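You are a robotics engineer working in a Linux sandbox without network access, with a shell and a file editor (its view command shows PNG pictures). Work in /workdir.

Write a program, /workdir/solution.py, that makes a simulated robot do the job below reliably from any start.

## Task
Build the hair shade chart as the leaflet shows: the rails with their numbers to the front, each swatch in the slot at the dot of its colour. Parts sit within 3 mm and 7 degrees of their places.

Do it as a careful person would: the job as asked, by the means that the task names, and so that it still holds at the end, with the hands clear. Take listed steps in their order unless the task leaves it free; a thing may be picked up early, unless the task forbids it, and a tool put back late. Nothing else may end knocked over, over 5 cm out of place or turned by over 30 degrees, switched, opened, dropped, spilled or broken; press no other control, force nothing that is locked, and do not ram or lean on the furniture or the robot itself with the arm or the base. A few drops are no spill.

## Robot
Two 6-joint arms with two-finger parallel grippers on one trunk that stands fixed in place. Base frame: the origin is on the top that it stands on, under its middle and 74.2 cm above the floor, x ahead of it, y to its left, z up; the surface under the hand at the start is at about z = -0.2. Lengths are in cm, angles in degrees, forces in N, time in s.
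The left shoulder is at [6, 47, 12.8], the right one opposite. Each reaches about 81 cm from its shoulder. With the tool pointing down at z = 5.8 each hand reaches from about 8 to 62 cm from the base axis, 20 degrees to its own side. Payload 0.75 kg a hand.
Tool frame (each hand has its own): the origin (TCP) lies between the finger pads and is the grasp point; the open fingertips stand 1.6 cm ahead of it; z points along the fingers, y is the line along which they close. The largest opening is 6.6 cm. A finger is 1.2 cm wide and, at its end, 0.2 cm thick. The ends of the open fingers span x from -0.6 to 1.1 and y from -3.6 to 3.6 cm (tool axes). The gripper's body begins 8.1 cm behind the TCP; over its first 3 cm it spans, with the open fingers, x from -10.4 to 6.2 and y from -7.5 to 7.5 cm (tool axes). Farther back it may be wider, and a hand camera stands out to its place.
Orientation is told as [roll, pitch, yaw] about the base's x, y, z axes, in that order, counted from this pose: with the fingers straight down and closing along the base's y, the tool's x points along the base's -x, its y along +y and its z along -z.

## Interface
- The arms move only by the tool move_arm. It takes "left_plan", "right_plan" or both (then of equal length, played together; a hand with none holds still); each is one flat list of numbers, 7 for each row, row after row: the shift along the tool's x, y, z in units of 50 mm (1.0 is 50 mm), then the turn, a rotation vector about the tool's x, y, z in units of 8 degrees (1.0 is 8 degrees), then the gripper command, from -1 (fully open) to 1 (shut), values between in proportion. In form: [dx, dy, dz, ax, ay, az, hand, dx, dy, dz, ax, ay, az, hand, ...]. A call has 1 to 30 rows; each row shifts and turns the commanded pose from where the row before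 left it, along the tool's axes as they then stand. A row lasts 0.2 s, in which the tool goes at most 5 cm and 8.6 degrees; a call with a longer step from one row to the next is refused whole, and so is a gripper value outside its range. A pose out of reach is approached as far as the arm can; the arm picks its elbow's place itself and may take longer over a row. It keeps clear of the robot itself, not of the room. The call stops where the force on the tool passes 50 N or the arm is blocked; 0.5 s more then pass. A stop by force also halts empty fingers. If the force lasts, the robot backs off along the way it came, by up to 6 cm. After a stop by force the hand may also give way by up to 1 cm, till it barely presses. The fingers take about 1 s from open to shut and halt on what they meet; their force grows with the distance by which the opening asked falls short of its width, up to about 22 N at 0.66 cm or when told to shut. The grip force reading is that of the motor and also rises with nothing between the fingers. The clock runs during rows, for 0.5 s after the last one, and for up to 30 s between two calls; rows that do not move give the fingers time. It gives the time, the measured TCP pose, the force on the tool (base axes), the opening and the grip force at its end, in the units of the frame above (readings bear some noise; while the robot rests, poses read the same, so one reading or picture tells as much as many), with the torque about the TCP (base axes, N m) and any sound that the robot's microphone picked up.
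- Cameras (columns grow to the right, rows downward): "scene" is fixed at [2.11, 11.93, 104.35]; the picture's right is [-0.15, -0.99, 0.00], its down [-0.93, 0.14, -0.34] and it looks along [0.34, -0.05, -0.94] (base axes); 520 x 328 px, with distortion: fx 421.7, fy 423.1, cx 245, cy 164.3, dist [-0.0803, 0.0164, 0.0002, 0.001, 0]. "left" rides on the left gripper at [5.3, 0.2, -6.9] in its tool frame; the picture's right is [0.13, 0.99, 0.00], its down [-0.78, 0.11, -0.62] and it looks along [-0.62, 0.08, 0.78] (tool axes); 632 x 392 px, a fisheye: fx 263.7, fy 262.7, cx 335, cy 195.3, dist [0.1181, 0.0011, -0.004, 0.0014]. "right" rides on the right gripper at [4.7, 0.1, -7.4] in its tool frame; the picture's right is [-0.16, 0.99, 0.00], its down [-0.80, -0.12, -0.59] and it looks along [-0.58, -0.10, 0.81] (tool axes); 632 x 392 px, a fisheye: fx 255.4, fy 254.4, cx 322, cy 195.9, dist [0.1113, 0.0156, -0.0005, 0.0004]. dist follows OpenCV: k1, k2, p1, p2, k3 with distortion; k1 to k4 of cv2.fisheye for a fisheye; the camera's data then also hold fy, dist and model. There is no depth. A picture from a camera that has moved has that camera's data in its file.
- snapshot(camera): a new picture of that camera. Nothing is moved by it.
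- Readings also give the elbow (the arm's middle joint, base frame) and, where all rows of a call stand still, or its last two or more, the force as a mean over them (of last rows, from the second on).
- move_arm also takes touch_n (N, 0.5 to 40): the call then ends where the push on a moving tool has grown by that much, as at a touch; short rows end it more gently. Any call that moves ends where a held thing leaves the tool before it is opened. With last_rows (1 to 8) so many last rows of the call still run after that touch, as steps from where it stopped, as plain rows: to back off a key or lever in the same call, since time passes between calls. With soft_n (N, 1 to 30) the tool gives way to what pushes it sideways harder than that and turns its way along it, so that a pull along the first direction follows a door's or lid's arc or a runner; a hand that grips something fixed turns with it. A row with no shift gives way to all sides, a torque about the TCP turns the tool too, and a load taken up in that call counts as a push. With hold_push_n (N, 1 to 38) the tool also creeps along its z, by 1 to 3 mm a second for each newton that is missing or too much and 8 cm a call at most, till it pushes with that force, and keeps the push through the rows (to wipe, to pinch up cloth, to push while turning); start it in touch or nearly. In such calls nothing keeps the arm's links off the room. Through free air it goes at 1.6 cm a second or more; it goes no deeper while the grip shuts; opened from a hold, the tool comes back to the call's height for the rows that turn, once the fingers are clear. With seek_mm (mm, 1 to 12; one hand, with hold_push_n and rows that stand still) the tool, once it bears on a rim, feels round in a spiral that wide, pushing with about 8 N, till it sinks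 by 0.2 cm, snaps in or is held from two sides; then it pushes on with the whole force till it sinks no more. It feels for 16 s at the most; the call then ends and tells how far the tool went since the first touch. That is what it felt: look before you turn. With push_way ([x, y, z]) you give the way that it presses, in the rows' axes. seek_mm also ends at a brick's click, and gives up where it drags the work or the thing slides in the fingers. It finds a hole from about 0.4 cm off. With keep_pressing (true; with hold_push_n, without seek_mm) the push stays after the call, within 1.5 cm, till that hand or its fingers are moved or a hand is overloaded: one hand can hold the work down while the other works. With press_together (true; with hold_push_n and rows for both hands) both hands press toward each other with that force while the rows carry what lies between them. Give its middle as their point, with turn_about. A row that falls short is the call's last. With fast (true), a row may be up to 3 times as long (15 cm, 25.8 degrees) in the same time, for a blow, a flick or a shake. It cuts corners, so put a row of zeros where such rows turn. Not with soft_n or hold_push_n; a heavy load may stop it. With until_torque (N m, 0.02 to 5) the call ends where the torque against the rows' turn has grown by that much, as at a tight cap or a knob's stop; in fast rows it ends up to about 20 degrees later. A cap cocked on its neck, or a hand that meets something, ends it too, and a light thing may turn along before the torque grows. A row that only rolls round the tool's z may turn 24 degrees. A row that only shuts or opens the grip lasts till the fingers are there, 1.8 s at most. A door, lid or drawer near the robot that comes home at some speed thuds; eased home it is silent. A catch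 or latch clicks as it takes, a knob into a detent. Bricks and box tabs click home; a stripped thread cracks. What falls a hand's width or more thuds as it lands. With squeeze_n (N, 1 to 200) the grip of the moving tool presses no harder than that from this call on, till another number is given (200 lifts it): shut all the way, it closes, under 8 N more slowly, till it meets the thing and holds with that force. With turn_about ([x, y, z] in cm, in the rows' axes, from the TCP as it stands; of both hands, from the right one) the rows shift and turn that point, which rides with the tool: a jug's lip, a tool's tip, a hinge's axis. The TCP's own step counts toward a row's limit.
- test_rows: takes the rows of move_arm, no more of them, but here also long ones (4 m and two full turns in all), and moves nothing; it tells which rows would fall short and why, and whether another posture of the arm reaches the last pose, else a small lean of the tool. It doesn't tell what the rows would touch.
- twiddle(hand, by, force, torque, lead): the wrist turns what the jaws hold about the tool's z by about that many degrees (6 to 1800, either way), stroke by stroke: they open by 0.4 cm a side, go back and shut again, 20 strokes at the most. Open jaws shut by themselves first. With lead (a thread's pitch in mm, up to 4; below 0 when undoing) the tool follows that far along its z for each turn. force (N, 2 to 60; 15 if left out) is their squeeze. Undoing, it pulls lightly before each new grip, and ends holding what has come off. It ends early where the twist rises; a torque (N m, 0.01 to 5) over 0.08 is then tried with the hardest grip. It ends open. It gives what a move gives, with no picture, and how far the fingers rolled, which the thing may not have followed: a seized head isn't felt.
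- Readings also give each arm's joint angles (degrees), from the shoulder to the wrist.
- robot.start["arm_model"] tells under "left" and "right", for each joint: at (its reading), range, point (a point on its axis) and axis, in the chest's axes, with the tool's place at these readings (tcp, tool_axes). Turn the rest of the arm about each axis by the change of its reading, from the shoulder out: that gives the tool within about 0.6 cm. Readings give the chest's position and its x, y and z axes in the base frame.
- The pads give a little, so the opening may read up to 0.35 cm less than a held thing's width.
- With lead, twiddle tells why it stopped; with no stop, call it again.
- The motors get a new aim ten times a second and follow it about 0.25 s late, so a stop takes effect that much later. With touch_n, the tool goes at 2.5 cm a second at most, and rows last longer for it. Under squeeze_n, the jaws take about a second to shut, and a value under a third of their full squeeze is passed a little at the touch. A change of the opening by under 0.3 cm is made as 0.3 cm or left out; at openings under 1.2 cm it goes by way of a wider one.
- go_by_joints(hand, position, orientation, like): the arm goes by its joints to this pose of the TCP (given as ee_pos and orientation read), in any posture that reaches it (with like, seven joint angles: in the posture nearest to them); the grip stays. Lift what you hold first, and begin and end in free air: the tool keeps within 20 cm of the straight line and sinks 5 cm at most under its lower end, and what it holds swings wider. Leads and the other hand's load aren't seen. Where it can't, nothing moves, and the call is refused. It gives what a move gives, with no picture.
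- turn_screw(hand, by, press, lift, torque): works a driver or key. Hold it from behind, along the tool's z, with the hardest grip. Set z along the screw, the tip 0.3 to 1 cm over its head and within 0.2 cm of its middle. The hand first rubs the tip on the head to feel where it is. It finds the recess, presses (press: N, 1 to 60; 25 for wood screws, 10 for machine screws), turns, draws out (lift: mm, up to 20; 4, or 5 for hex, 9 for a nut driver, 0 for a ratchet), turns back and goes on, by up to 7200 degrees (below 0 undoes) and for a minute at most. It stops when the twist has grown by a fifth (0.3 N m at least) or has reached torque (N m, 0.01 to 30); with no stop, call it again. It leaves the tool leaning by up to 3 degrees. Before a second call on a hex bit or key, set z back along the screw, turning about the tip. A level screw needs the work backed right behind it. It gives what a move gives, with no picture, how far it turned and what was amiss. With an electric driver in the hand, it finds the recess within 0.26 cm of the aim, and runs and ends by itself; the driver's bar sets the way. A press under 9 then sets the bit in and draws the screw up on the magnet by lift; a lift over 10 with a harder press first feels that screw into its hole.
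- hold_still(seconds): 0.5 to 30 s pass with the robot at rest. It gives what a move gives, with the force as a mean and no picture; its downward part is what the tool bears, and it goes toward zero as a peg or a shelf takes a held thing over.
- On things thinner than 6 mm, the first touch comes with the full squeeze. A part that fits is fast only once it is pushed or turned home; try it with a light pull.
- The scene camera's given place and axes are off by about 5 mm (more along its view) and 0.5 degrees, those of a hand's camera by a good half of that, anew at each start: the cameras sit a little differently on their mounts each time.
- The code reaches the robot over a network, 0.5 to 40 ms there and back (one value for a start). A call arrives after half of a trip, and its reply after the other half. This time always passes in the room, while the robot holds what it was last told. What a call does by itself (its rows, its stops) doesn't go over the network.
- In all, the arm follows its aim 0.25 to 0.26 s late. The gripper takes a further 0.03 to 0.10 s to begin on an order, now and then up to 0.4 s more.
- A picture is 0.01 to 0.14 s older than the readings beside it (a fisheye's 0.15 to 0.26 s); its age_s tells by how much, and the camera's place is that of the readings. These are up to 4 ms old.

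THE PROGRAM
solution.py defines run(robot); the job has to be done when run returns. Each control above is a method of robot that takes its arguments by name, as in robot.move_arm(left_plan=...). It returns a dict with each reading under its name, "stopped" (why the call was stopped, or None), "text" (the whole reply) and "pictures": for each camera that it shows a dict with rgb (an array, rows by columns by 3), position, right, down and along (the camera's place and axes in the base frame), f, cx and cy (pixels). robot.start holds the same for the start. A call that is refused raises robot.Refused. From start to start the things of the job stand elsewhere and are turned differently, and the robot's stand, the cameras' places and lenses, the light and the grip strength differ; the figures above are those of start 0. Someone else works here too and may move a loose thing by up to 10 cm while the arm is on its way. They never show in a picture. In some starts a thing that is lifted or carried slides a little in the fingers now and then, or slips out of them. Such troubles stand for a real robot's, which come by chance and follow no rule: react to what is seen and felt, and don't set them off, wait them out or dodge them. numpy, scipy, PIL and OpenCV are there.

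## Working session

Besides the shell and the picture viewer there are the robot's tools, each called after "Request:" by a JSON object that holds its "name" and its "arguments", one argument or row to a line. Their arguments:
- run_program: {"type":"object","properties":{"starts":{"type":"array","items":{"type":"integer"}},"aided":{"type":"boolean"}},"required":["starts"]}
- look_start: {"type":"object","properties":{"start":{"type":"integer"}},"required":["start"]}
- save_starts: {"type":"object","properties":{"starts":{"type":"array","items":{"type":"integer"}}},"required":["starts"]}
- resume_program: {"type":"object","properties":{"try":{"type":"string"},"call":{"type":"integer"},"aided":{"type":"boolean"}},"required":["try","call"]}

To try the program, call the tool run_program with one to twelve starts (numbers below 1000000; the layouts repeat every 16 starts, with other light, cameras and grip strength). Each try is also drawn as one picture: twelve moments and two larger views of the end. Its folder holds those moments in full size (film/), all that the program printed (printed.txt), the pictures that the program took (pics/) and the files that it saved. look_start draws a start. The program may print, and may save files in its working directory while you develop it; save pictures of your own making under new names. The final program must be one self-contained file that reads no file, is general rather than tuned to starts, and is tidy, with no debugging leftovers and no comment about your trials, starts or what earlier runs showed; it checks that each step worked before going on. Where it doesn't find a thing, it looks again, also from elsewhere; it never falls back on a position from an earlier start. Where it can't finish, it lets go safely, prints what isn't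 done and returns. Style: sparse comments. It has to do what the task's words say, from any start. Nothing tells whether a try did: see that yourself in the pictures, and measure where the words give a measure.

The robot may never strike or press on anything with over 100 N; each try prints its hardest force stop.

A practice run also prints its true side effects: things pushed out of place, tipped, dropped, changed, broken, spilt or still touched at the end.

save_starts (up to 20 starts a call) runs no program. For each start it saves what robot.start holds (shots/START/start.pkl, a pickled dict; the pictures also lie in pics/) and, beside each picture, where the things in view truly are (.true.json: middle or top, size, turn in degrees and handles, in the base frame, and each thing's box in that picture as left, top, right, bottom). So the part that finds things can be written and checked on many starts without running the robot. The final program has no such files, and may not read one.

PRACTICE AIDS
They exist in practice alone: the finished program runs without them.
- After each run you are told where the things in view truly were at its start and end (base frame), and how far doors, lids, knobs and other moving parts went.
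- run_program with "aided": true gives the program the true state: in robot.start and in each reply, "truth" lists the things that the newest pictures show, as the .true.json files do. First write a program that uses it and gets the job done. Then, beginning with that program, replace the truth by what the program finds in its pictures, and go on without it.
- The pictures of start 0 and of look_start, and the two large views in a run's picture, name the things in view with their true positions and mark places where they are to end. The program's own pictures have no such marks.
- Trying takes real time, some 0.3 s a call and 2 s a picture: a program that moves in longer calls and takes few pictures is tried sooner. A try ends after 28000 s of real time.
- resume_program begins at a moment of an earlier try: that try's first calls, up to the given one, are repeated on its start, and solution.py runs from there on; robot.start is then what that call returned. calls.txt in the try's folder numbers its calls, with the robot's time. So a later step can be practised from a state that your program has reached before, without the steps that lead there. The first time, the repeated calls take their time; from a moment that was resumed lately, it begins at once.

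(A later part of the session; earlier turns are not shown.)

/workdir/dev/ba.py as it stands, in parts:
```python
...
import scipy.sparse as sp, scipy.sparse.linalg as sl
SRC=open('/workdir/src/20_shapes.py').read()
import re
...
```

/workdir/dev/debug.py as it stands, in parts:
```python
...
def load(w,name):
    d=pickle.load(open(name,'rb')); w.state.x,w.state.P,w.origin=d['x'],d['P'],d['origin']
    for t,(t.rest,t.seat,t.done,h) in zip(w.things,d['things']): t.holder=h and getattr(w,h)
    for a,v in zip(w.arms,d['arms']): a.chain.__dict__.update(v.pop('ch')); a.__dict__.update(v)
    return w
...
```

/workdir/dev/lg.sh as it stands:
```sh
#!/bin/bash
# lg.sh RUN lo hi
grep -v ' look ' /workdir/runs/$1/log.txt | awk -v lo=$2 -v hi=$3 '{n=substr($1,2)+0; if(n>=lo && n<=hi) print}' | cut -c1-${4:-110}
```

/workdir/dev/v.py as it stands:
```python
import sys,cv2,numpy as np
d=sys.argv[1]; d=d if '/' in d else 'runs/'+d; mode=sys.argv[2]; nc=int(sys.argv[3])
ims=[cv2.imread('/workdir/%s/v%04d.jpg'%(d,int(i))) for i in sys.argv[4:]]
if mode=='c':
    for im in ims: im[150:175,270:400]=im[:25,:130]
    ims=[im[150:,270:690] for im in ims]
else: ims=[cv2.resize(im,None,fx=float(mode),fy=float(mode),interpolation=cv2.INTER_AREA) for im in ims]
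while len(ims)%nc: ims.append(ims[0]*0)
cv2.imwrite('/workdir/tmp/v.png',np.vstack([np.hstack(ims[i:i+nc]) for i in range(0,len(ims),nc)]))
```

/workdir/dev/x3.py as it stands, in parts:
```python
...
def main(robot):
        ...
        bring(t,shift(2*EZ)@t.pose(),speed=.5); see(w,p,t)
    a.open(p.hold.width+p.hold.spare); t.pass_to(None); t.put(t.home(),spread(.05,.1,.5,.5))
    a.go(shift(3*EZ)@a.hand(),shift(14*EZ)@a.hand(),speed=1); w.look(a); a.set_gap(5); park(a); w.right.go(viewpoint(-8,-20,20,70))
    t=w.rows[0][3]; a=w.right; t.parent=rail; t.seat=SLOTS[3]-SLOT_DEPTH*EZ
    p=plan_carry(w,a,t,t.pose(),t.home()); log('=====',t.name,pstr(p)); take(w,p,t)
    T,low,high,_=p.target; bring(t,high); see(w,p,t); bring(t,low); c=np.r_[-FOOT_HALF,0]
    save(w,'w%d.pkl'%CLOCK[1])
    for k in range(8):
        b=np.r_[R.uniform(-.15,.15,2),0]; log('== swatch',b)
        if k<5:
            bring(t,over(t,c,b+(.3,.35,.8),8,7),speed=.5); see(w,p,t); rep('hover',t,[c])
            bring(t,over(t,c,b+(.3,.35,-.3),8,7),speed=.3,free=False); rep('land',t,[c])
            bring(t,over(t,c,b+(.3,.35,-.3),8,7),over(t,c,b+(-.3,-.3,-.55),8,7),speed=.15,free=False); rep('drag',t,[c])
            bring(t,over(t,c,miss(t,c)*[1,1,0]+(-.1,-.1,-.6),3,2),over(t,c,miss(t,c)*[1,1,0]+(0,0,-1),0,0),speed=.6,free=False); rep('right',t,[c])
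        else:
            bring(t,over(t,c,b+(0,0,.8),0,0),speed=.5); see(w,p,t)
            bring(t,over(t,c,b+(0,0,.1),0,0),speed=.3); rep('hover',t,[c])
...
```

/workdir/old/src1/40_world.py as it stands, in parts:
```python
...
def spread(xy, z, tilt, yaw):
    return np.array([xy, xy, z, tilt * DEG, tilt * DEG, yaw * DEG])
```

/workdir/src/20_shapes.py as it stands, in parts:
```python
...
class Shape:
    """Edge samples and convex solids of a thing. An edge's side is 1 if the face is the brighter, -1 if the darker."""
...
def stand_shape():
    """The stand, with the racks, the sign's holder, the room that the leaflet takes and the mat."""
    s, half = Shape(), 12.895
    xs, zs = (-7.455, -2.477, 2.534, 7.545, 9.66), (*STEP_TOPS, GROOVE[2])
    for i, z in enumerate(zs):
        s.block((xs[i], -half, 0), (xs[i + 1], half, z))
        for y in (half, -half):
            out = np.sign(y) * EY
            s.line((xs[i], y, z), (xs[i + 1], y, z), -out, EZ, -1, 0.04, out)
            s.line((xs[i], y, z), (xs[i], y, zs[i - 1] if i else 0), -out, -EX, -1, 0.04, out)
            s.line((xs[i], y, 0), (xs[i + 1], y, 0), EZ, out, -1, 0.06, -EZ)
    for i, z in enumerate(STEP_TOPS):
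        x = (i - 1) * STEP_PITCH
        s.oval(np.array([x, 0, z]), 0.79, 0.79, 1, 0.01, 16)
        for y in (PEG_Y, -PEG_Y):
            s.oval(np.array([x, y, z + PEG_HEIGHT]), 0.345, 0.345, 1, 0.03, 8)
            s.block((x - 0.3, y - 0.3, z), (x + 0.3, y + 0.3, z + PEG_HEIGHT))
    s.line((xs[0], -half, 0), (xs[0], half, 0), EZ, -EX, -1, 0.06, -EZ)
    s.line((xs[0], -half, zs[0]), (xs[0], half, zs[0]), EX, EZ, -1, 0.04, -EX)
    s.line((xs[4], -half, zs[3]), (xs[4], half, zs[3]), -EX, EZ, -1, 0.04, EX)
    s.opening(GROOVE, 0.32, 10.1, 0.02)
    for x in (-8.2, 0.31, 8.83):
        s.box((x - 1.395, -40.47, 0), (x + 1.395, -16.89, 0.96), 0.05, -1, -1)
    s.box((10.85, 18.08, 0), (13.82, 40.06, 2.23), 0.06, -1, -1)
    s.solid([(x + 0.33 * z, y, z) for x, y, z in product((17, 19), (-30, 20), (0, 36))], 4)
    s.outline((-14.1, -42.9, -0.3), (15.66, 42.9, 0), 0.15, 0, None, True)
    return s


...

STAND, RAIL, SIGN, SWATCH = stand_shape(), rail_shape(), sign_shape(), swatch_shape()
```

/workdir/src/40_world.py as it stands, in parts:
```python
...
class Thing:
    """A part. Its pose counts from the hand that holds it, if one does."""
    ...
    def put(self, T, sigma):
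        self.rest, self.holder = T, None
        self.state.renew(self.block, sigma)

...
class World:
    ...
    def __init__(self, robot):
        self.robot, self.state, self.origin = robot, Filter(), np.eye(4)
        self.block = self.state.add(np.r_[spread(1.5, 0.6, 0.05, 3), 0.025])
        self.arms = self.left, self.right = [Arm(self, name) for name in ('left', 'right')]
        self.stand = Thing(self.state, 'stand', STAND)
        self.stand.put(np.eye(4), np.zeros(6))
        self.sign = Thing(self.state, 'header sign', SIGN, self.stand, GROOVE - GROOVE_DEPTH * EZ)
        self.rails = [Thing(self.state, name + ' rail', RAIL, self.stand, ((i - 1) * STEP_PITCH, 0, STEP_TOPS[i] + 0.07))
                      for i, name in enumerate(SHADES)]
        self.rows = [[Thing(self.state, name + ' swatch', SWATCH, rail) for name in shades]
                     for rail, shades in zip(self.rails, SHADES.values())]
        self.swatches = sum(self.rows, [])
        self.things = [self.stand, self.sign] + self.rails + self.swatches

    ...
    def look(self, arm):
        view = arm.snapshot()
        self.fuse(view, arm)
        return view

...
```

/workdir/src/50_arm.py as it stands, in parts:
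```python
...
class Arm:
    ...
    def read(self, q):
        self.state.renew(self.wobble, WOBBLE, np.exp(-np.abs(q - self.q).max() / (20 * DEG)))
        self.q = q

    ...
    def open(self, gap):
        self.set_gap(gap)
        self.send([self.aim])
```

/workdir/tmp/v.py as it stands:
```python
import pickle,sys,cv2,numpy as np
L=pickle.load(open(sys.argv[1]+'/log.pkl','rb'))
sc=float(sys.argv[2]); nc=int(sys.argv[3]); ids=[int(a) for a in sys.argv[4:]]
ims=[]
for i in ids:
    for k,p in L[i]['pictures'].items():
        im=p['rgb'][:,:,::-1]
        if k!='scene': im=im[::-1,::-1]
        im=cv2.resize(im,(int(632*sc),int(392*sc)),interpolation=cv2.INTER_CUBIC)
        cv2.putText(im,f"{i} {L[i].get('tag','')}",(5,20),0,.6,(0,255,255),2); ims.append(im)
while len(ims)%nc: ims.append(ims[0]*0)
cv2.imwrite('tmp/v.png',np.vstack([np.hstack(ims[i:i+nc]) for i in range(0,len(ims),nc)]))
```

Request:
{"name": "run_program", "arguments": {
  "starts": [2,3,5,7,12],
  "aided": true
}}

```text
start 2: the program ran to its end; ended at 240 s after 118 calls; force stops 0; side effects: none; picture: runs/015_start2/film.png
truly, at the start (base frame, cm): header sign middle [42.6, 32.9, 5.3], turned 96.0 degrees; natural shade rail middle [30.5, 30.5, 0.9], turned 96.0 degrees; hair swatch middle [41.0, -33.5, 3.5], turned 97.0 degrees; hair swatch middle [32.0, -29.8, 3.5], turned -83.0 degrees; hair swatch middle [39.2, -19.3, 3.5], turned -83.0 degrees; hair swatch middle [30.8, -20.4, 3.5], turned -83.0 degrees; hair swatch middle [44.8, -14.1, 3.5], turned 98.0 degrees; warm shade rail middle [36.6, 33.1, 0.9], turned 97.0 degrees; hair swatch middle [38.6, -14.6, 3.5], turned 97.0 degrees; hair swatch middle [38.1, -27.9, 3.5], turned -90.0 degrees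; hair swatch middle [31.4, -25.1, 3.5], turned -83.0 degrees; hair swatch middle [32.6, -34.5, 3.5], turned -83.0 degrees; hair swatch middle [47.5, -18.3, 3.5], turned -83.0 degrees; cool shade rail middle [22.8, 31.4, 0.9], turned -83.0 degrees; hair swatch middle [47.2, -33.9, 3.5], turned 87.0 degrees; hair swatch middle [30.2, -15.7, 3.5], turned -83.0 degrees
truly, at the end (base frame, cm): header sign middle [42.6, 32.9, 5.3], turned 96.0 degrees; natural shade rail middle [30.5, 30.5, 0.9], turned 96.0 degrees; hair swatch middle [41.0, -33.5, 3.5], turned 97.0 degrees; hair swatch middle [32.0, -29.8, 3.5], turned -83.0 degrees; hair swatch middle [39.2, -19.3, 3.5], turned -83.0 degrees; hair swatch middle [30.8, -20.4, 3.5], turned -83.0 degrees; hair swatch middle [44.8, -14.1, 3.5], turned 98.0 degrees; warm shade rail middle [36.6, 33.1, 0.9], turned 97.0 degrees; hair swatch middle [38.6, -14.6, 3.5], turned 97.0 degrees; hair swatch middle [38.1, -27.9, 3.5], turned -90.0 degrees; hair swatch middle [31.4, -25.1, 3.5], turned -83.0 degrees; hair swatch middle [32.6, -34.5, 3.5], turned -83.0 degrees; hair swatch middle [47.5, -18.3, 3.5], turned -83.0 degrees; cool shade rail middle [30.8, 3.8, 2.2], turned -84.0 degrees; hair swatch middle [47.2, -33.9, 3.5], turned 87.0 degrees; hair swatch middle [30.2, -15.7, 3.5], turned -83.0 degrees
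Traceback (most recent call last):
  File "solution.py", line 1246, in run
    try: main(Rec(robot))
         ~~~~^^^^^^^^^^^^
  File "solution.py", line 1290, in main
    p=plan_carry(w,a,t,t.pose(),t.home()); log('=====',t.name,pstr(p)); take(w,p,t)
                                                                        ~~~~^^^^^^^
  File "solution.py", line 1172, in take
    raise Setback('it has been moved')
<run_path>.Setback: it has been moved

start 3: the program ran to its end; ended at 400 s after 174 calls; force stops 0; side effects: swatch beige is still touched; picture: runs/015_start3/film.png
truly, at the start (base frame, cm): header sign middle [36.7, 26.9, 5.1], turned 102.0 degrees; natural shade rail middle [31.2, 24.8, 0.9], turned 93.0 degrees; hair swatch middle [37.3, -28.6, 3.4], turned 102.0 degrees; hair swatch middle [30.4, -34.7, 3.4], turned -78.0 degrees; hair swatch middle [35.3, -19.8, 3.4], turned 102.0 degrees; hair swatch middle [28.5, -25.9, 3.4], turned -78.0 degrees; hair swatch middle [39.2, -37.5, 3.4], turned 102.0 degrees; warm shade rail middle [22.9, 23.8, 0.9], turned 102.0 degrees; hair swatch middle [44.7, -36.0, 3.4], turned 108.0 degrees; hair swatch middle [44.1, -22.5, 3.4], turned -78.0 degrees; hair swatch middle [29.4, -30.3, 3.4], turned -78.0 degrees; hair swatch middle [31.4, -39.2, 3.4], turned -78.0 degrees; hair swatch middle [46.1, -31.3, 3.4], turned -79.0 degrees; cool shade rail middle [16.4, 22.4, 0.9], turned -78.0 degrees; hair swatch middle [36.3, -24.2, 3.4], turned 102.0 degrees; hair swatch middle [27.5, -21.5, 3.4], turned -78.0 degrees
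truly, at the end (base frame, cm): header sign middle [36.7, 26.9, 5.1], turned 102.0 degrees; natural shade rail middle [31.2, 24.8, 0.9], turned 93.0 degrees; hair swatch middle [37.3, -28.6, 3.4], turned 102.0 degrees; hair swatch middle [30.4, -34.7, 3.4], turned -78.0 degrees; hair swatch middle [35.3, -19.8, 3.4], turned 102.0 degrees; hair swatch middle [27.6, -7.3, 7.2], turned -77.0 degrees; hair swatch middle [39.2, -37.5, 3.4], turned 102.0 degrees; warm shade rail middle [22.9, 23.8, 0.9], turned 102.0 degrees; hair swatch middle [44.7, -36.0, 3.4], turned 108.0 degrees; hair swatch middle [44.1, -22.5, 3.4], turned -78.0 degrees; hair swatch middle [29.4, -30.3, 3.4], turned -78.0 degrees; hair swatch middle [31.4, -39.2, 3.4], turned -78.0 degrees; hair swatch middle [46.1, -31.3, 3.4], turned -79.0 degrees; cool shade rail middle [26.5, -3.2, 2.2], turned -78.0 degrees; hair swatch middle [36.3, -24.2, 3.4], turned 102.0 degrees; hair swatch middle [27.5, -21.5, 3.4], turned -78.0 degrees

start 5: the program ran to its end; ended at 405 s after 172 calls; force stops 0; side effects: swatch beige is still touched; picture: runs/015_start5/film.png
truly, at the start (base frame, cm): header sign middle [49.8, 32.1, 5.6], turned 85.0 degrees; natural shade rail middle [41.8, 31.1, 1.1], turned -93.0 degrees; hair swatch middle [40.0, -33.9, 3.8], turned -95.0 degrees; hair swatch middle [23.7, -27.6, 3.8], turned -95.0 degrees; hair swatch middle [33.4, -14.2, 3.8], turned -93.0 degrees; hair swatch middle [24.6, -18.1, 3.8], turned -95.0 degrees; hair swatch middle [41.4, -19.7, 3.8], turned 85.0 degrees; warm shade rail middle [35.0, 33.5, 1.1], turned -95.0 degrees; hair swatch middle [40.9, -24.4, 3.8], turned -95.0 degrees; hair swatch middle [38.2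, -27.2, 3.8], turned -103.0 degrees; hair swatch middle [24.1, -22.8, 3.8], turned -95.0 degrees; hair swatch middle [23.2, -32.3, 3.8], turned -95.0 degrees; hair swatch middle [32.1, -28.4, 3.8], turned -101.0 degrees; cool shade rail middle [28.1, 34.2, 1.1], turned -95.0 degrees; hair swatch middle [33.0, -18.9, 3.8], turned -95.0 degrees; hair swatch middle [25.0, -13.4, 3.8], turned -95.0 degrees
truly, at the end (base frame, cm): header sign middle [49.8, 32.1, 5.6], turned 85.0 degrees; natural shade rail middle [41.8, 31.1, 1.1], turned -93.0 degrees; hair swatch middle [40.0, -33.9, 3.8], turned -95.0 degrees; hair swatch middle [23.6, -27.6, 3.8], turned -95.0 degrees; hair swatch middle [33.4, -14.2, 3.8], turned -93.0 degrees; hair swatch middle [31.0, 0.2, 8.7], turned -95.0 degrees; hair swatch middle [41.3, -19.7, 3.8], turned 85.0 degrees; warm shade rail middle [35.0, 33.5, 1.1], turned -95.0 degrees; hair swatch middle [40.9, -24.5, 3.8], turned -95.0 degrees; hair swatch middle [38.2, -27.2, 3.8], turned -103.0 degrees; hair swatch middle [24.1, -22.8, 3.8], turned -95.0 degrees; hair swatch middle [23.2, -32.3, 3.8], turned -95.0 degrees; hair swatch middle [32.0, -28.4, 3.8], turned -101.0 degrees; cool shade rail middle [29.9, 5.0, 2.5], turned -95.0 degrees; hair swatch middle [32.9, -18.9, 3.8], turned -95.0 degrees; hair swatch middle [25.0, -13.4, 3.8], turned -95.0 degrees

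start 7: the program ran to its end; ended at 477 s after 206 calls; force stops 0; side effects: swatch beige is still touched; picture: runs/015_start7/film.png
truly, at the start (base frame, cm): header sign middle [41.9, 24.8, 5.2], turned 95.0 degrees; natural shade rail middle [35.5, 23.5, 1.0], turned -84.0 degrees; hair swatch middle [42.7, -24.6, 3.5], turned 95.0 degrees; hair swatch middle [27.6, -34.8, 3.5], turned -85.0 degrees; hair swatch middle [42.3, -20.1, 3.5], turned 95.0 degrees; hair swatch middle [26.9, -25.9, 3.5], turned -85.0 degrees; hair swatch middle [46.1, -37.6, 3.5], turned 81.0 degrees; warm shade rail middle [27.5, 24.8, 1.0], turned -84.0 degrees; hair swatch middle [40.9, -28.1, 3.5], turned 95.0 degrees; hair swatch middle [35.9, -38.6, 3.5], turned -85.0 degrees; hair swatch middle [27.3, -30.4, 3.5], turned -85.0 degrees; hair swatch middle [28.0, -39.3, 3.5], turned -85.0 degrees; hair swatch middle [35.2, -29.7, 3.5], turned 88.0 degrees; cool shade rail middle [21.4, 23.1, 1.0], turned -85.0 degrees; hair swatch middle [34.4, -20.7, 3.5], turned -85.0 degrees; hair swatch middle [26.5, -21.4, 3.5], turned -85.0 degrees
truly, at the end (base frame, cm): header sign middle [41.9, 24.8, 5.2], turned 95.0 degrees; natural shade rail middle [35.5, 23.6, 1.0], turned -84.0 degrees; hair swatch middle [27.7, -34.8, 3.5], turned -85.0 degrees; hair swatch middle [28.3, -7.3, 7.2], turned -84.0 degrees; warm shade rail middle [27.5, 24.8, 1.0], turned -84.0 degrees; hair swatch middle [40.9, -28.1, 3.5], turned 95.0 degrees; hair swatch middle [35.9, -38.6, 3.5], turned -85.0 degrees; hair swatch middle [27.3, -30.4, 3.5], turned -85.0 degrees; hair swatch middle [28.0, -39.3, 3.5], turned -85.0 degrees; hair swatch middle [35.2, -29.7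, 3.5], turned 88.0 degrees; cool shade rail middle [27.8, -3.2, 2.3], turned -86.0 degrees; hair swatch middle [34.4, -20.7, 3.5], turned -85.0 degrees; hair swatch middle [26.5, -21.4, 3.5], turned -85.0 degrees; hair swatch middle [34.8, -25.2, 3.5], turned -90.0 degrees; hair swatch middle [41.0, -34.1, 3.5], turned -84.0 degrees; hair swatch middle [37.4, -33.6, 3.5], turned 98.0 degrees

start 12: the program ran to its end; ended at 407 s after 175 calls; force stops 0; side effects: swatch beige is still touched; picture: runs/015_start12/film.png
truly, at the start (base frame, cm): header sign middle [39.4, 27.9, 5.5], turned 100.0 degrees; natural shade rail middle [25.2, 25.5, 1.2], turned 100.0 degrees; hair swatch middle [44.7, -22.5, 3.7], turned -86.0 degrees; hair swatch middle [30.2, -34.4, 3.7], turned -80.0 degrees; hair swatch middle [41.6, -18.0, 3.7], turned 85.0 degrees; hair swatch middle [28.7, -25.3, 3.7], turned -80.0 degrees; hair swatch middle [47.1, -36.1, 3.7], turned 100.0 degrees; warm shade rail middle [30.9, 27.5, 1.2], turned 102.0 degrees; hair swatch middle [37.5, -28.4, 3.7], turned -80.0 degrees; hair swatch middle [35.9, -19.4, 3.7], turned 96.0 degrees; hair swatch middle [29.4, -29.8, 3.7], turned -80.0 degrees; hair swatch middle [31.0, -38.9, 3.7], turned -80.0 degrees; hair swatch middle [38.3, -33.0, 3.7], turned -80.0 degrees; cool shade rail middle [18.6, 24.3, 1.2], turned -80.0 degrees; hair swatch middle [43.4, -27.6, 3.7], turned -67.0 degrees; hair swatch middle [27.9, -20.8, 3.7], turned -80.0 degrees
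truly, at the end (base frame, cm): header sign middle [39.4, 27.9, 5.5], turned 100.0 degrees; natural shade rail middle [25.2, 25.5, 1.2], turned 100.0 degrees; hair swatch middle [44.7, -22.5, 3.7], turned -86.0 degrees; hair swatch middle [30.2, -34.4, 3.7], turned -80.0 degrees; hair swatch middle [41.6, -18.0, 3.7], turned 85.0 degrees; hair swatch middle [29.0, -6.9, 8.5], turned -78.0 degrees; hair swatch middle [47.1, -36.1, 3.7], turned 100.0 degrees; warm shade rail middle [30.9, 27.5, 1.2], turned 102.0 degrees; hair swatch middle [37.5, -28.4, 3.7], turned -80.0 degrees; hair swatch middle [35.9, -19.4, 3.7], turned 96.0 degrees; hair swatch middle [29.4, -29.8, 3.7], turned -80.0 degrees; hair swatch middle [31.0, -38.9, 3.7], turned -80.0 degrees; hair swatch middle [38.2, -33.0, 3.7], turned -80.0 degrees; cool shade rail middle [27.7, -2.9, 2.5], turned -78.0 degrees; hair swatch middle [43.4, -27.6, 3.7], turned -67.0 degrees; hair swatch middle [27.9, -20.8, 3.7], turned -80.0 degrees
```

```bash
cd /workdir; for s in 2 3 5 7 12; do echo "S$s" $(grep -E '== (rail|swatch)|OK|FAIL' runs/015_start$s/log.txt | sed -E 's/^\[[0-9]+\] //; s/== rail/r/; s/== swatch/s/; s/ +-?0.00\]/]/'); done; dev/lg.sh 015_start5 33 92 140 | grep -v -E 'see|pre|OK'
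```

```text
S2 r [ 0.04 0.07] 0.60 OK r [-0.03 0.03] 1.20 OK r [-0.00 0.02] 0.60 FAIL r [-0.02 0.07] 1.20 OK r [-0.06 -0.07] 0.60 FAIL r [-0.00 0.00] 1.20 OK
S3 r [ 0.00 0.07] 0.60 OK r [-0.10 0.07] 1.20 OK r [-0.01 0.02] 0.60 OK r [-0.09 0.02] 1.20 FAIL r [ 0.09 0.06] 0.60 OK s [-0.07 -0.13] OK s [-0.10 -0.14] OK s [-0.01 0.01] OK s [-0.09 0.13] OK s [ 0.04 -0.10] OK s [ 0.15 0.03] OK s [ 0.05 -0.08] OK s [ 0.13 -0.02] OK
S5 r [-0.08 -0.02] 0.60 OK r [ 0.01 0.05] 1.20 OK r [ 0.06 -0.05] 0.60 OK r [-0.09 -0.03] 1.20 OK r [-0.05 0.06] 0.60 OK s [-0.14 -0.15] OK s [ 0.09 -0.07] OK s [ 0.00 -0.08] OK s [ 0.13 0.10] OK s [-0.07 -0.06] OK s [ 0.04 -0.06] OK s [-0.06 -0.05] OK s [ 0.13 -0.02] FAIL
S7 r [-0.00 0.10] 0.60 OK r [-0.09 0.07] 1.20 OK r [-0.00 -0.07] 0.60 FAIL r [-0.06 0.05] 1.20 FAIL r [-0.10 0.09] 0.60 FAIL r [-0.00 -0.00] 1.20 FAIL r [ 0.00 -0.00] 0.60 FAIL r [ 0.00 0.00] 1.20 OK s [ 0.01 -0.12] OK s [-0.07 -0.10] OK s [-0.01 0.03] OK s [ 0.07 -0.09] OK s [ 0.11 -0.04] FAIL s [-0.15 -0.01] OK s [-0.07 0.06] OK s [ 0.12 -0.03] OK
S12 r [-0.09 -0.01] 0.60 OK r [ 0.02 0.05] 1.20 FAIL r [ 0.06 0.08] 0.60 OK r [-0.02 0.09] 1.20 OK r [-0.10 0.03] 0.60 OK s [ 0.07 -0.13] OK s [-0.08 -0.05] OK s [-0.15 0.01] OK s [-0.10 0.00] OK s [ 0.04 0.13] OK s [-0.02 -0.12] OK s [ 0.04 -0.13] FAIL s [-0.12 -0.05] OK
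[37] down [ 0.12  0.01  0.06  0.06 -0.27 -0.38] [ 0.00 -0.60  1.70]
[38] down [-0.06  0.07  0.02  0.09  0.09 -0.04] [ 0.80 -1.20  1.40]
[39] down [-0.08  0.02 -0.08  0.13  0.22  0.03] [ 0.40 -0.60  1.00]
[41] shut 1.58 0.92 [ 0.02  0.04 -0.01  0.03  0.13  0.23]
[43] lift 1.58 0.93 [ 0.02  0.04 -0.01 -0.07  0.01  0.24]
[51] == rail [-0.08 -0.02  0.00] 0.60
[53]   hover [-0.05 -0.05  0.93] [-0.03 -0.08  2.09] [2.9, 0.2, -0.0] [-0.4, 0.0, -0.7] [0.04, 0.06, -0.04]
[54]   hover [-0.10 -0.01  0.36] [-0.08 -0.04  1.54] [2.9, 0.1, -0.0] [0.6, 0.8, 0.2] [0.0, 0.06, 0.0]
[56]   first [-0.04 -0.03 -0.41] [-0.18 -0.05  0.55] [2.4, -0.1, 0.4] [-0.7, 0.6, -0.6] [0.03, 0.07, 0.0]
[59]   second [ 0.01 -0.00 -0.65] [ 0.01 -0.00 -0.65] [-0.0, -0.1, -0.0] [1.7, -3.9, -1.4] [0.04, 0.04, 0.0]
[61] == rail [ 0.01  0.05  0.00] 1.20
[63]   hover [ 0.06  0.03  1.03] [-0.02  0.00  2.03] [2.5, -0.0, 0.2] [-1.7, 4.2, -1.5] [-0.05, 0.01, -0.02]
[64]   hover [-0.02 -0.05  0.39] [ 0.06 -0.08  1.58] [3.0, -0.3, -0.2] [1.0, -0.9, -0.1] [-0.01, 0.02, 0.02]
[66]   first [ 0.01  0.02 -0.38] [-0.05  0.01  0.31] [1.7, 0.3, 0.2] [-0.8, 0.4, -0.1] [0.03, 0.04, -0.01]
[69]   second [ 0.04 -0.01 -0.48] [ 0.01 -0.01 -0.43] [0.1, 0.1, 0.1] [2.5, -4.2, -2.2] [0.06, 0.05, 0.01]
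[71] == rail [ 0.06 -0.05  0.00] 0.60
[73]   hover [ 0.16  0.11  0.73] [ 0.07  0.08  1.95] [3.0, 0.2, 0.2] [-2.8, 3.7, -1.1] [-0.07, -0.01, -0.04]
[74]   hover [ 0.18 -0.15  0.51] [ 0.23 -0.18  1.67] [2.9, -0.5, -0.1] [0.7, -0.1, 0.1] [0.03, 0.06, -0.04]
[76]   first [ 0.05 -0.03 -0.69] [ 0.05 -0.05  0.41] [2.7, 0.2, -0.0] [0.8, -0.9, -0.4] [-0.02, 0.03, -0.01]
[79]   second [ 0.03 -0.05 -0.55] [ 0.02 -0.05 -0.61] [-0.1, 0.1, 0.0] [2.5, -4.2, -0.7] [0.07, -0.01, 0.06]
[81] == rail [-0.09 -0.03  0.00] 1.20
[83]   hover [-0.11 -0.04  0.91] [-0.10 -0.07  2.11] [3.0, 0.1, -0.0] [-2.1, 4.1, -1.5] [-0.02, -0.02, -0.05]
[84]   hover [-0.03 -0.18  0.43] [-0.05 -0.21  1.60] [2.9, -0.1, 0.0] [1.1, 0.2, -0.1] [0.01, 0.02, -0.04]
[86]   first [-0.02  0.03 -0.74] [ 0.02  0.01  0.36] [2.7, -0.2, -0.1] [0.0, -0.4, -0.8] [-0.05, -0.04, 0.0]
[89]   second [-0.03  0.06 -0.59] [ 0.08  0.06 -0.56] [0.1, -0.3, -0.3] [1.8, -3.7, -2.5] [0.02, 0.04, 0.01]
[91] == rail [-0.05  0.06  0.00] 0.60
```

```bash
cd /workdir && dev/lg.sh 015_start5 105 180 260 | grep -v -E 'see |pre |OK'
```

```text
[109] down [-0.07  0.04 -0.08 -0.18  0.05  0.51] [ 0.00 -0.30  1.40]
[110] down [ 0.14 -0.06  0.08 -0.17  0.05 -0.60] [-0.70  0.40  1.10]
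[111] down [-0.08  0.02 -0.00  0.20 -0.27  0.39] [ 0.10  0.60  0.80]
[113] shut 1.09 0.61 [-0.01  0.07  0.06 -0.85 -0.09 -0.03]
[115] lift 1.09 0.77 [-0.02  0.13  0.06  3.82 -0.54  0.07]
[119] == swatch [-0.14 -0.15  0.00]
[121]   hover [ 0.22  0.20  0.63] [7.0, -7.8, 0.7] [2.2, 3.4, -0.2] [-0.08, -0.01, -0.01]
[122]   land [ 0.12  0.23 -0.14] [7.1, -7.8, 0.3] [-0.1, -1.3, 3.0] [-0.07, 0.01, 0.03]
[123]   drag [-0.11 -0.09 -0.33] [7.7, -8.3, 0.3] [4.9, 8.0, -1.9] [0.13, -0.12, 0.08]
[124]   right [-0.15 -0.01 -0.81] [0.2, 0.1, -0.2] [-1.2, -3.6, 0.1] [0.03, -0.05, -0.03]
[126] == swatch [ 0.09 -0.07  0.00]
[128]   hover [ 0.19  0.33  0.67] [7.2, -7.8, 1.1] [1.3, 3.2, -0.4] [-0.02, 0.0, 0.05]
[129]   land [ 0.40  0.34 -0.09] [7.3, -8.0, 0.6] [0.7, 0.1, 1.9] [-0.07, 0.02, 0.0]
[130]   drag [-0.07 -0.13 -0.33] [7.6, -8.1, 0.5] [3.0, 6.9, -1.2] [0.05, -0.03, 0.02]
[131]   right [-0.06 -0.17 -0.89] [0.1, 0.0, 0.1] [-2.8, -4.5, -1.4] [-0.02, -0.04, -0.04]
[133] == swatch [ 0.00 -0.08  0.00]
[135]   hover [ 0.29  0.41  0.72] [7.5, -8.4, 0.9] [3.3, 4.3, -0.3] [-0.04, 0.01, 0.03]
[136]   land [ 0.38  0.35 -0.08] [7.2, -7.8, 0.3] [-0.6, -0.9, 6.2] [-0.18, -0.02, 0.03]
[137]   drag [-0.06 -0.11 -0.24] [7.7, -8.0, 0.4] [3.7, 7.2, -0.2] [0.1, -0.04, 0.04]
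[138]   right [-0.11 -0.11 -0.91] [0.3, 0.1, 0.2] [-2.8, -3.6, 0.0] [0.05, -0.04, -0.06]
[140] == swatch [ 0.13  0.10  0.00]
[142]   hover [ 0.55  0.60  0.81] [7.4, -8.0, -0.1] [2.9, 3.5, -0.8] [-0.02, 0.01, 0.02]
[143]   land [ 0.52  0.50 -0.06] [7.0, -8.2, 0.2] [-0.8, -0.2, 4.7] [-0.1, 0.08, -0.01]
[144]   drag [-0.04 -0.05 -0.36] [7.2, -8.3, 0.5] [4.0, 4.8, -0.3] [0.02, -0.03, 0.08]
[145]   right [-0.07 -0.10 -0.94] [0.1, -0.2, -0.1] [-3.0, -2.7, -0.5] [0.01, -0.04, -0.05]
[147] == swatch [-0.07 -0.06  0.00]
[149]   hover [ 0.15  0.32  0.78] [7.6, -7.9, 0.9] [1.0, 4.3, -0.7] [-0.02, 0.04, 0.03]
[150]   land [ 0.27  0.26 -0.10] [7.3, -8.2, 0.3] [-1.0, -1.0, 3.2] [-0.06, -0.02, 0.04]
[151]   drag [-0.06 -0.06 -0.40] [7.9, -8.4, 0.0] [4.7, 8.1, -1.4] [0.13, -0.08, 0.02]
[152]   right [-0.08 -0.12 -1.01] [0.4, -0.5, -0.3] [-2.6, -3.1, -0.8] [0.02, -0.04, -0.02]
[154] == swatch [ 0.04 -0.06  0.00]
[157]   hover [-0.09 -0.21  0.06] [-0.2, 0.2, -0.0] [0.9, -0.2, 7.2] [-0.14, 0.04, -0.06]
[158] REPLY move_arm stopped in row 2 (right hand): it sank and bears again, or is held from two sides; the commanded pose is now the measured one the right tool went since the first touch: [0.12, 0.26, -1.29] | stopped in row 2 (right hand): it sank and bears
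[158]   seek [ 0.00  0.13 -1.26] [0.9, 0.4, 0.1] [1.7, 1.7, 5.0] [-0.17, -0.01, -0.01]
[160] == swatch [-0.06 -0.05  0.00]
[163]   hover [-0.11 -0.05  0.01] [-0.1, -0.1, 0.1] [0.8, 0.9, 0.1] [-0.01, 0.01, -0.03]
[164] REPLY move_arm None the right tool went since the first touch: [-0.13, -0.23, 0.03]
[164]   seek [-0.12 -0.10 -1.26] [1.8, -1.8, 0.4] [6.0, 2.4, 2.9] [0.16, -0.16, -0.08]
[166] == swatch [ 0.13 -0.02  0.00]
[169]   hover [ 0.03 -0.00  0.17] [-0.1, 0.1, -0.1] [-2.9, -4.2, -0.9] [-0.01, 0.0, -0.05]
[170] REPLY move_arm None the right tool went since the first touch: [-0.12, -0.2, -0.23]
[170]   seek [ 0.07  0.11 -0.19] [0.6, 0.3, 1.5] [-3.3, -2.4, 6.1] [-0.05, 0.01, -0.06]
[171] FAIL
[172] [ 0.91  1.17  0.81  0.76  0.48  0.62] [ 0.87  0.99  0.54  0.96  0.23  1.07]
[172] real 669 cpu 18
```

```bash
cd /workdir && dev/lg.sh 015_start7 70 122 140 | grep -v -E 'pre|OK' | awk '/hover/{h=$0;next} /first/{print h} {print}' | cut -c1-130| grep -v FAIL; dev/lg.sh 015_start2 112 120; grep -B6 FAIL runs/015_start7/log.txt | tail -7 | cut -c1-120; python3 dev/v.py 015_start2 0.65 2 116 118
```

```text
[71] see 0.91 [ 0.01 -0.09 -0.00 -0.69 -0.50 -0.84]
[71]   second [-0.34  0.43 -0.75] [ 0.22  0.42 -0.36] [1.0, 0.1, -1.4] [1.6, -2.4, -1.8] [0.0, 0.05, -0.06]
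[73] see 0.91 [ 0.02 -0.09 -0.00 -0.71 -0.46 -0.83]
[73] == rail [-0.00 -0.07  0.00] 0.60
[75] see 0.90 [ 0.02 -0.10 -0.00 -0.70 -0.49 -0.79]
[78] see 0.93 [ 0.02 -0.12  0.01 -3.92 -0.35 -0.08]
[76]   hover [-0.11 -0.06 -0.12] [ 0.00 -0.10  1.19] [3.3, 0.1, -0.3] [0.2, 0.1, 0.7] [-0.11, -0.01, -0.03]
[78]   first [ 0.13  0.15  0.32] [-0.35  0.14  0.43] [0.3, 0.1, 1.2] [-0.5, 1.3, -1.3] [-0.12, 0.01, -0.03]
[80] see 0.93 [ 0.02 -0.11  0.03 -3.56 -0.59 -0.18]
[80]   second [ 0.16 -0.12  0.31] [ 0.03 -0.12  0.23] [-0.2, -0.6, 0.3] [-1.3, 0.4, 9.5] [0.08, -0.04, 0.17]
[82] see 0.93 [ 0.02 -0.11  0.03 -3.57 -0.57 -0.17]
[82] == rail [-0.06  0.05  0.00] 1.20
[84] see 0.93 [ 0.02 -0.11  0.03 -3.56 -0.51 -0.16]
[87] see 0.94 [ 0.02 -0.13  0.05 -6.28 -0.52  0.21]
[85]   hover [ 0.09  0.10 -0.04] [ 0.01  0.07  1.18] [3.0, 0.1, 0.2] [1.7, -1.3, 2.3] [-0.23, -0.08, 0.04]
[87]   first [-0.33  0.31 -0.25] [-0.32  0.31  0.25] [1.3, -0.1, -0.0] [0.5, 1.5, 1.8] [0.18, 0.01, 0.01]
[89] see 0.94 [ 0.02 -0.12  0.06 -4.99 -0.60 -0.29]
[89]   second [-0.40  0.40 -0.33] [-0.07  0.39  0.32] [1.6, 0.1, -0.8] [-0.2, 1.2, 0.1] [0.01, 0.08, -0.16]
[91] see 0.94 [ 0.02 -0.12  0.06 -5.01 -0.47 -0.33]
[91] == rail [-0.10  0.09  0.00] 0.60
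[93] see 0.93 [ 0.02 -0.12  0.07 -5.00 -0.38 -0.32]
[97] see 0.93 [ 0.02 -0.12  0.08 -5.76 -0.33 -0.12]
[94]   hover [-0.20  0.02  0.29] [-0.23 -0.02  1.58] [3.2, -0.1, 0.1] [3.1, -6.8, 0.0] [-0.05, 0.05, -0.03]
[97]   first [ 0.02 -0.03  0.32] [ 0.04 -0.03  0.85] [1.3, -0.1, -0.1] [1.8, -5.7, -0.4] [0.01, 0.02, 0.05]
[101] see 0.93 [ 0.02 -0.12  0.08 -5.03 -0.37 -0.25]
[101]   second [ 0.10  0.27  0.30] [ 0.04  0.27  0.27] [-0.1, -0.5, 0.1] [-1.0, 0.7, 4.5] [0.06, -0.07, 0.01]
[103] see 0.93 [ 0.02 -0.12  0.09 -5.02 -0.37 -0.25]
[103] == rail [-0.00 -0.00  0.00] 1.20
[105] see 0.92 [ 0.02 -0.12  0.09 -5.01 -0.32 -0.22]
[108] see 0.92 [ 0.01 -0.15  0.09 -7.89 -0.16 -0.20]
[106]   hover [ 0.01  0.03  0.06] [ 0.08 -0.01  1.29] [3.1, -0.1, -0.2] [1.2, -2.0, 2.2] [-0.22, 0.02, -0.04]
[108]   first [-0.11 -0.34  0.31] [-0.17 -0.34  0.29] [-0.1, -0.3, 0.2] [1.0, -3.4, 8.1] [0.06, -0.1, -0.1]
[111] see 0.93 [ 0.01 -0.15  0.10 -7.72 -0.20 -0.18]
[111]   second [ 0.04  0.05  0.34] [ 0.11  0.04  0.27] [-0.2, -0.3, -0.2] [0.5, -0.3, 0.9] [0.27, 0.0, -0.02]
[113] see 0.93 [ 0.02 -0.16  0.10 -7.70 -0.29 -0.16]
[113] == rail [ 0.00 -0.00  0.00] 0.60
[115] see 0.92 [ 0.02 -0.16  0.10 -7.70 -0.23 -0.15]
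[118] see 0.88 [  0.01  -0.20   0.09 -10.46   0.15  -0.42]
[116]   hover [-0.12  0.16  0.12] [-0.09  0.12  1.41] [3.2, 0.3, -0.1] [-2.6, 5.4, -0.5] [-0.12, 0.01, 0.01]
[118]   first [-0.01 -0.27  0.29] [ 0.06 -0.27  0.33] [0.1, 0.0, -0.2] [-1.4, 7.2, 0.8] [-0.31, -0.07, 0.06]
[121] see 0.93 [ 0.01 -0.19  0.09 -9.49  0.10 -0.10]
[121]   second [ 0.06 -0.20  0.32] [-0.15 -0.20  0.28] [-0.1, -0.4, 0.5] [-0.7, 2.2, 1.1] [-0.16, -0.01, -0.05]
[114] ===== beige swatch right c-0.9 [ 0.00  0.00  2.10] w1.2 sp1.0 lean 10 cam 1 room 0.95 1.03 roll 0 dy 0
[118] pre 0.31 42.11 [ 0.01 -0.00 -0.00] gap 2.20
[118] Traceback (most recent call last):
[118] real 365 cpu 16
[183]   hover [ 0.46  0.14  0.70] [6.4, -8.0, 0.7] [1.1, 3.0, 0.6] [-0.05, 0.01, 0.05]
[184]   land [ 0.46  0.34 -0.18] [7.1, -8.1, 0.7] [-0.3, -0.6, 2.4] [-0.05, 0.03, -0.03]
[185]   drag [-0.05 -0.03 -0.48] [7.3, -8.2, 0.1] [5.3, 3.0, -1.4] [0.01, -0.06, 0.0]
[186]   right [ 0.09  0.45 -0.10] [1.1, -0.7, 0.3] [-3.6, -3.7, 7.4] [-0.03, 0.12, -0.04]
[187] look right stand 0.49 beige 0.66/56
[187] see 0.66 [-0.02  0.07 -0.12 -0.95  0.55 -0.00]
[187] FAIL
```

View /workdir/tmp/v.png

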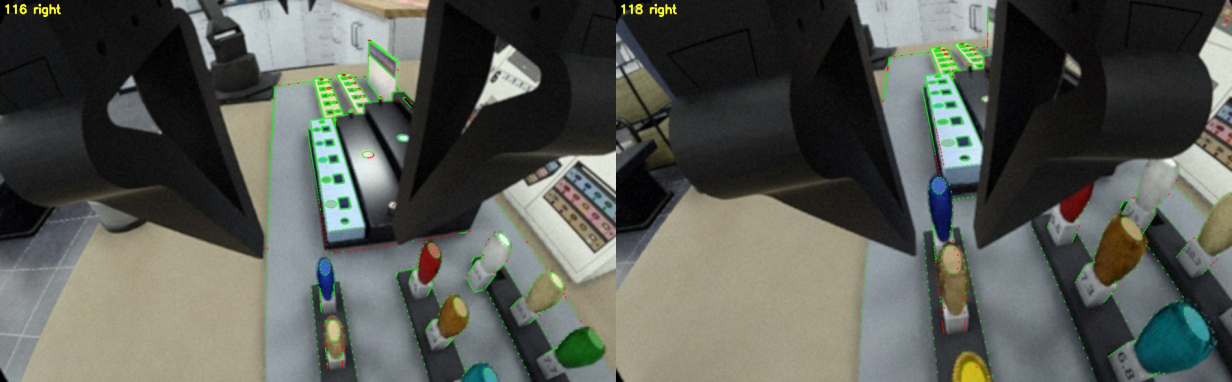

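```bash
cd /workdir && export OMP_NUM_THREADS=1 && cat > dev/ed.py <<'EOF'
def sub(f,*pairs):
    f='/workdir/'+f; s=open(f).read()
    for a,b in pairs:
        assert a in s,(f,a); s=s.replace(a,b)
    open(f,'w').write(s)
def span(f,a,b,new):
    f='/workdir/'+f; s=open(f).read(); i=s.index(a); j=s.index(b,i) if b else len(s)
    open(f,'w').write(s[:i]+new+s[j:])
EOF
python3 - <<'EOF'
exec(open('/workdir/dev/ed.py').read())
sub('src/20_shapes.py',('''    """The stand, with the racks, the sign's holder, the room that the leaflet takes and the mat."""\n''',''),
('''10.1, 0.02)
''','''10.1, 0.02)
    return s


def bench_shape():
    """The racks, the sign's holder, the room that the leaflet takes and the mat."""
    s = Shape()
'''),('STAND, RAIL, SIGN, SWATCH = stand_shape(),','BENCH, STAND, RAIL, SIGN, SWATCH = bench_shape(), stand_shape(),'))
sub('src/40_world.py',('''        self.stand = Thing(self.state, 'stand', STAND)
        self.stand.put(np.eye(4), np.zeros(6))
''','''        self.bench, self.stand = Thing(self.state, 'bench', BENCH), Thing(self.state, 'stand', STAND)
        self.bench.put(np.eye(4), np.zeros(6))
        self.stand.put(np.eye(4), spread(0.03, 0, 0, 0.1))
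'''),('[self.stand, self.sign]','[self.bench, self.stand, self.sign]'))
import pickle,glob,collections
c=collections.Counter(); mn=99
for f in glob.glob('/workdir/runs/01[45]*/tape.pkl'):
    for n,k,r in pickle.load(open(f,'rb')):
        if n=='snapshot': c.update(x['name'] for x in r['truth']); mn=min(mn,len(r['truth']))
print(c,mn)
EOF
cat > dev/t11.py <<'EOF'
# the stand's pose against the bench and the untouched things, per picture
exec(open('/workdir/dev/lib.py').read())
kind=lambda n:STAND if n=='stand' else BENCH if n=='bench' else SIGN if 'sign' in n else RAIL if 'rail' in n else SWATCH
for run in sys.argv[1:]:
    tape=pickle.load(open(f'/workdir/runs/{run}/tape.pkl','rb')); out=[]; last=None
    for i,(n,k,r) in enumerate(tape):
        for x in r.get('truth') or []:
            if 'rail' in x['name'] and 1.8<x['centre'][2]<2.6 and abs(x['centre'][1])<15 and not x['tilt']:
                v=(x['centre'][:2],x['yaw'])
                if v!=last: out.append('%d:%.1f,%.1f/%d'%(i,*v[0],v[1])); last=v
    print(run,*out)
EOF
python3 dev/t11.py $(cd runs; ls -d 014* 015*)
```

```text
Counter({'hair swatch': 8193, 'header sign': 682, 'natural shade rail': 682, 'warm shade rail': 682, 'cool shade rail': 673}) 16
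014_start1 120:29.7,8.9/-84 492:29.6,8.9/-84 515:29.7,9.0/-84
014_start3 180:26.6,-3.3/-78
014_start5 119:30.0,5.1/-96
015_start12 103:27.7,-2.1/-81 125:27.7,-2.1/-80 126:27.7,-2.2/-81 132:27.7,-2.1/-81 133:27.7,-2.2/-81 139:27.7,-2.1/-81 140:27.7,-2.2/-81 146:27.7,-2.1/-81 147:27.7,-2.2/-81 148:27.7,-2.1/-80 150:27.8,-2.1/-81 154:27.7,-2.2/-81 155:27.7,-2.1/-81 161:27.6,-2.5/-80 163:27.6,-3.0/-78 167:27.6,-2.9/-78 173:27.7,-2.9/-78
015_start2 110:30.8,3.8/-84
015_start3 102:26.6,-3.2/-78 125:26.5,-3.3/-78 131:26.6,-3.2/-78 132:26.5,-3.3/-78 138:26.6,-3.2/-78 139:26.5,-3.3/-78 142:26.6,-3.3/-78 146:26.5,-3.3/-78 152:26.6,-3.2/-78 153:26.6,-3.3/-78 156:26.6,-3.2/-78 160:26.5,-3.2/-78 162:26.6,-3.2/-78 166:26.6,-3.3/-78 168:26.6,-3.2/-78 172:26.5,-3.2/-78
015_start5 100:30.0,5.1/-96 114:29.9,5.1/-96 126:29.9,5.2/-96 130:29.9,5.1/-96 158:29.9,5.2/-95 164:29.9,5.1/-96 166:29.8,5.0/-95 170:29.9,5.0/-95
015_start7 134:27.8,-3.2/-86 156:27.9,-3.2/-86 157:27.8,-3.2/-86 163:27.8,-3.1/-86 164:27.8,-3.2/-86 167:27.8,-3.1/-86 171:27.8,-3.2/-86 172:27.8,-3.1/-86 178:27.8,-3.2/-86 186:27.8,-3.1/-86 194:27.9,-3.1/-86 204:27.8,-3.2/-86
```

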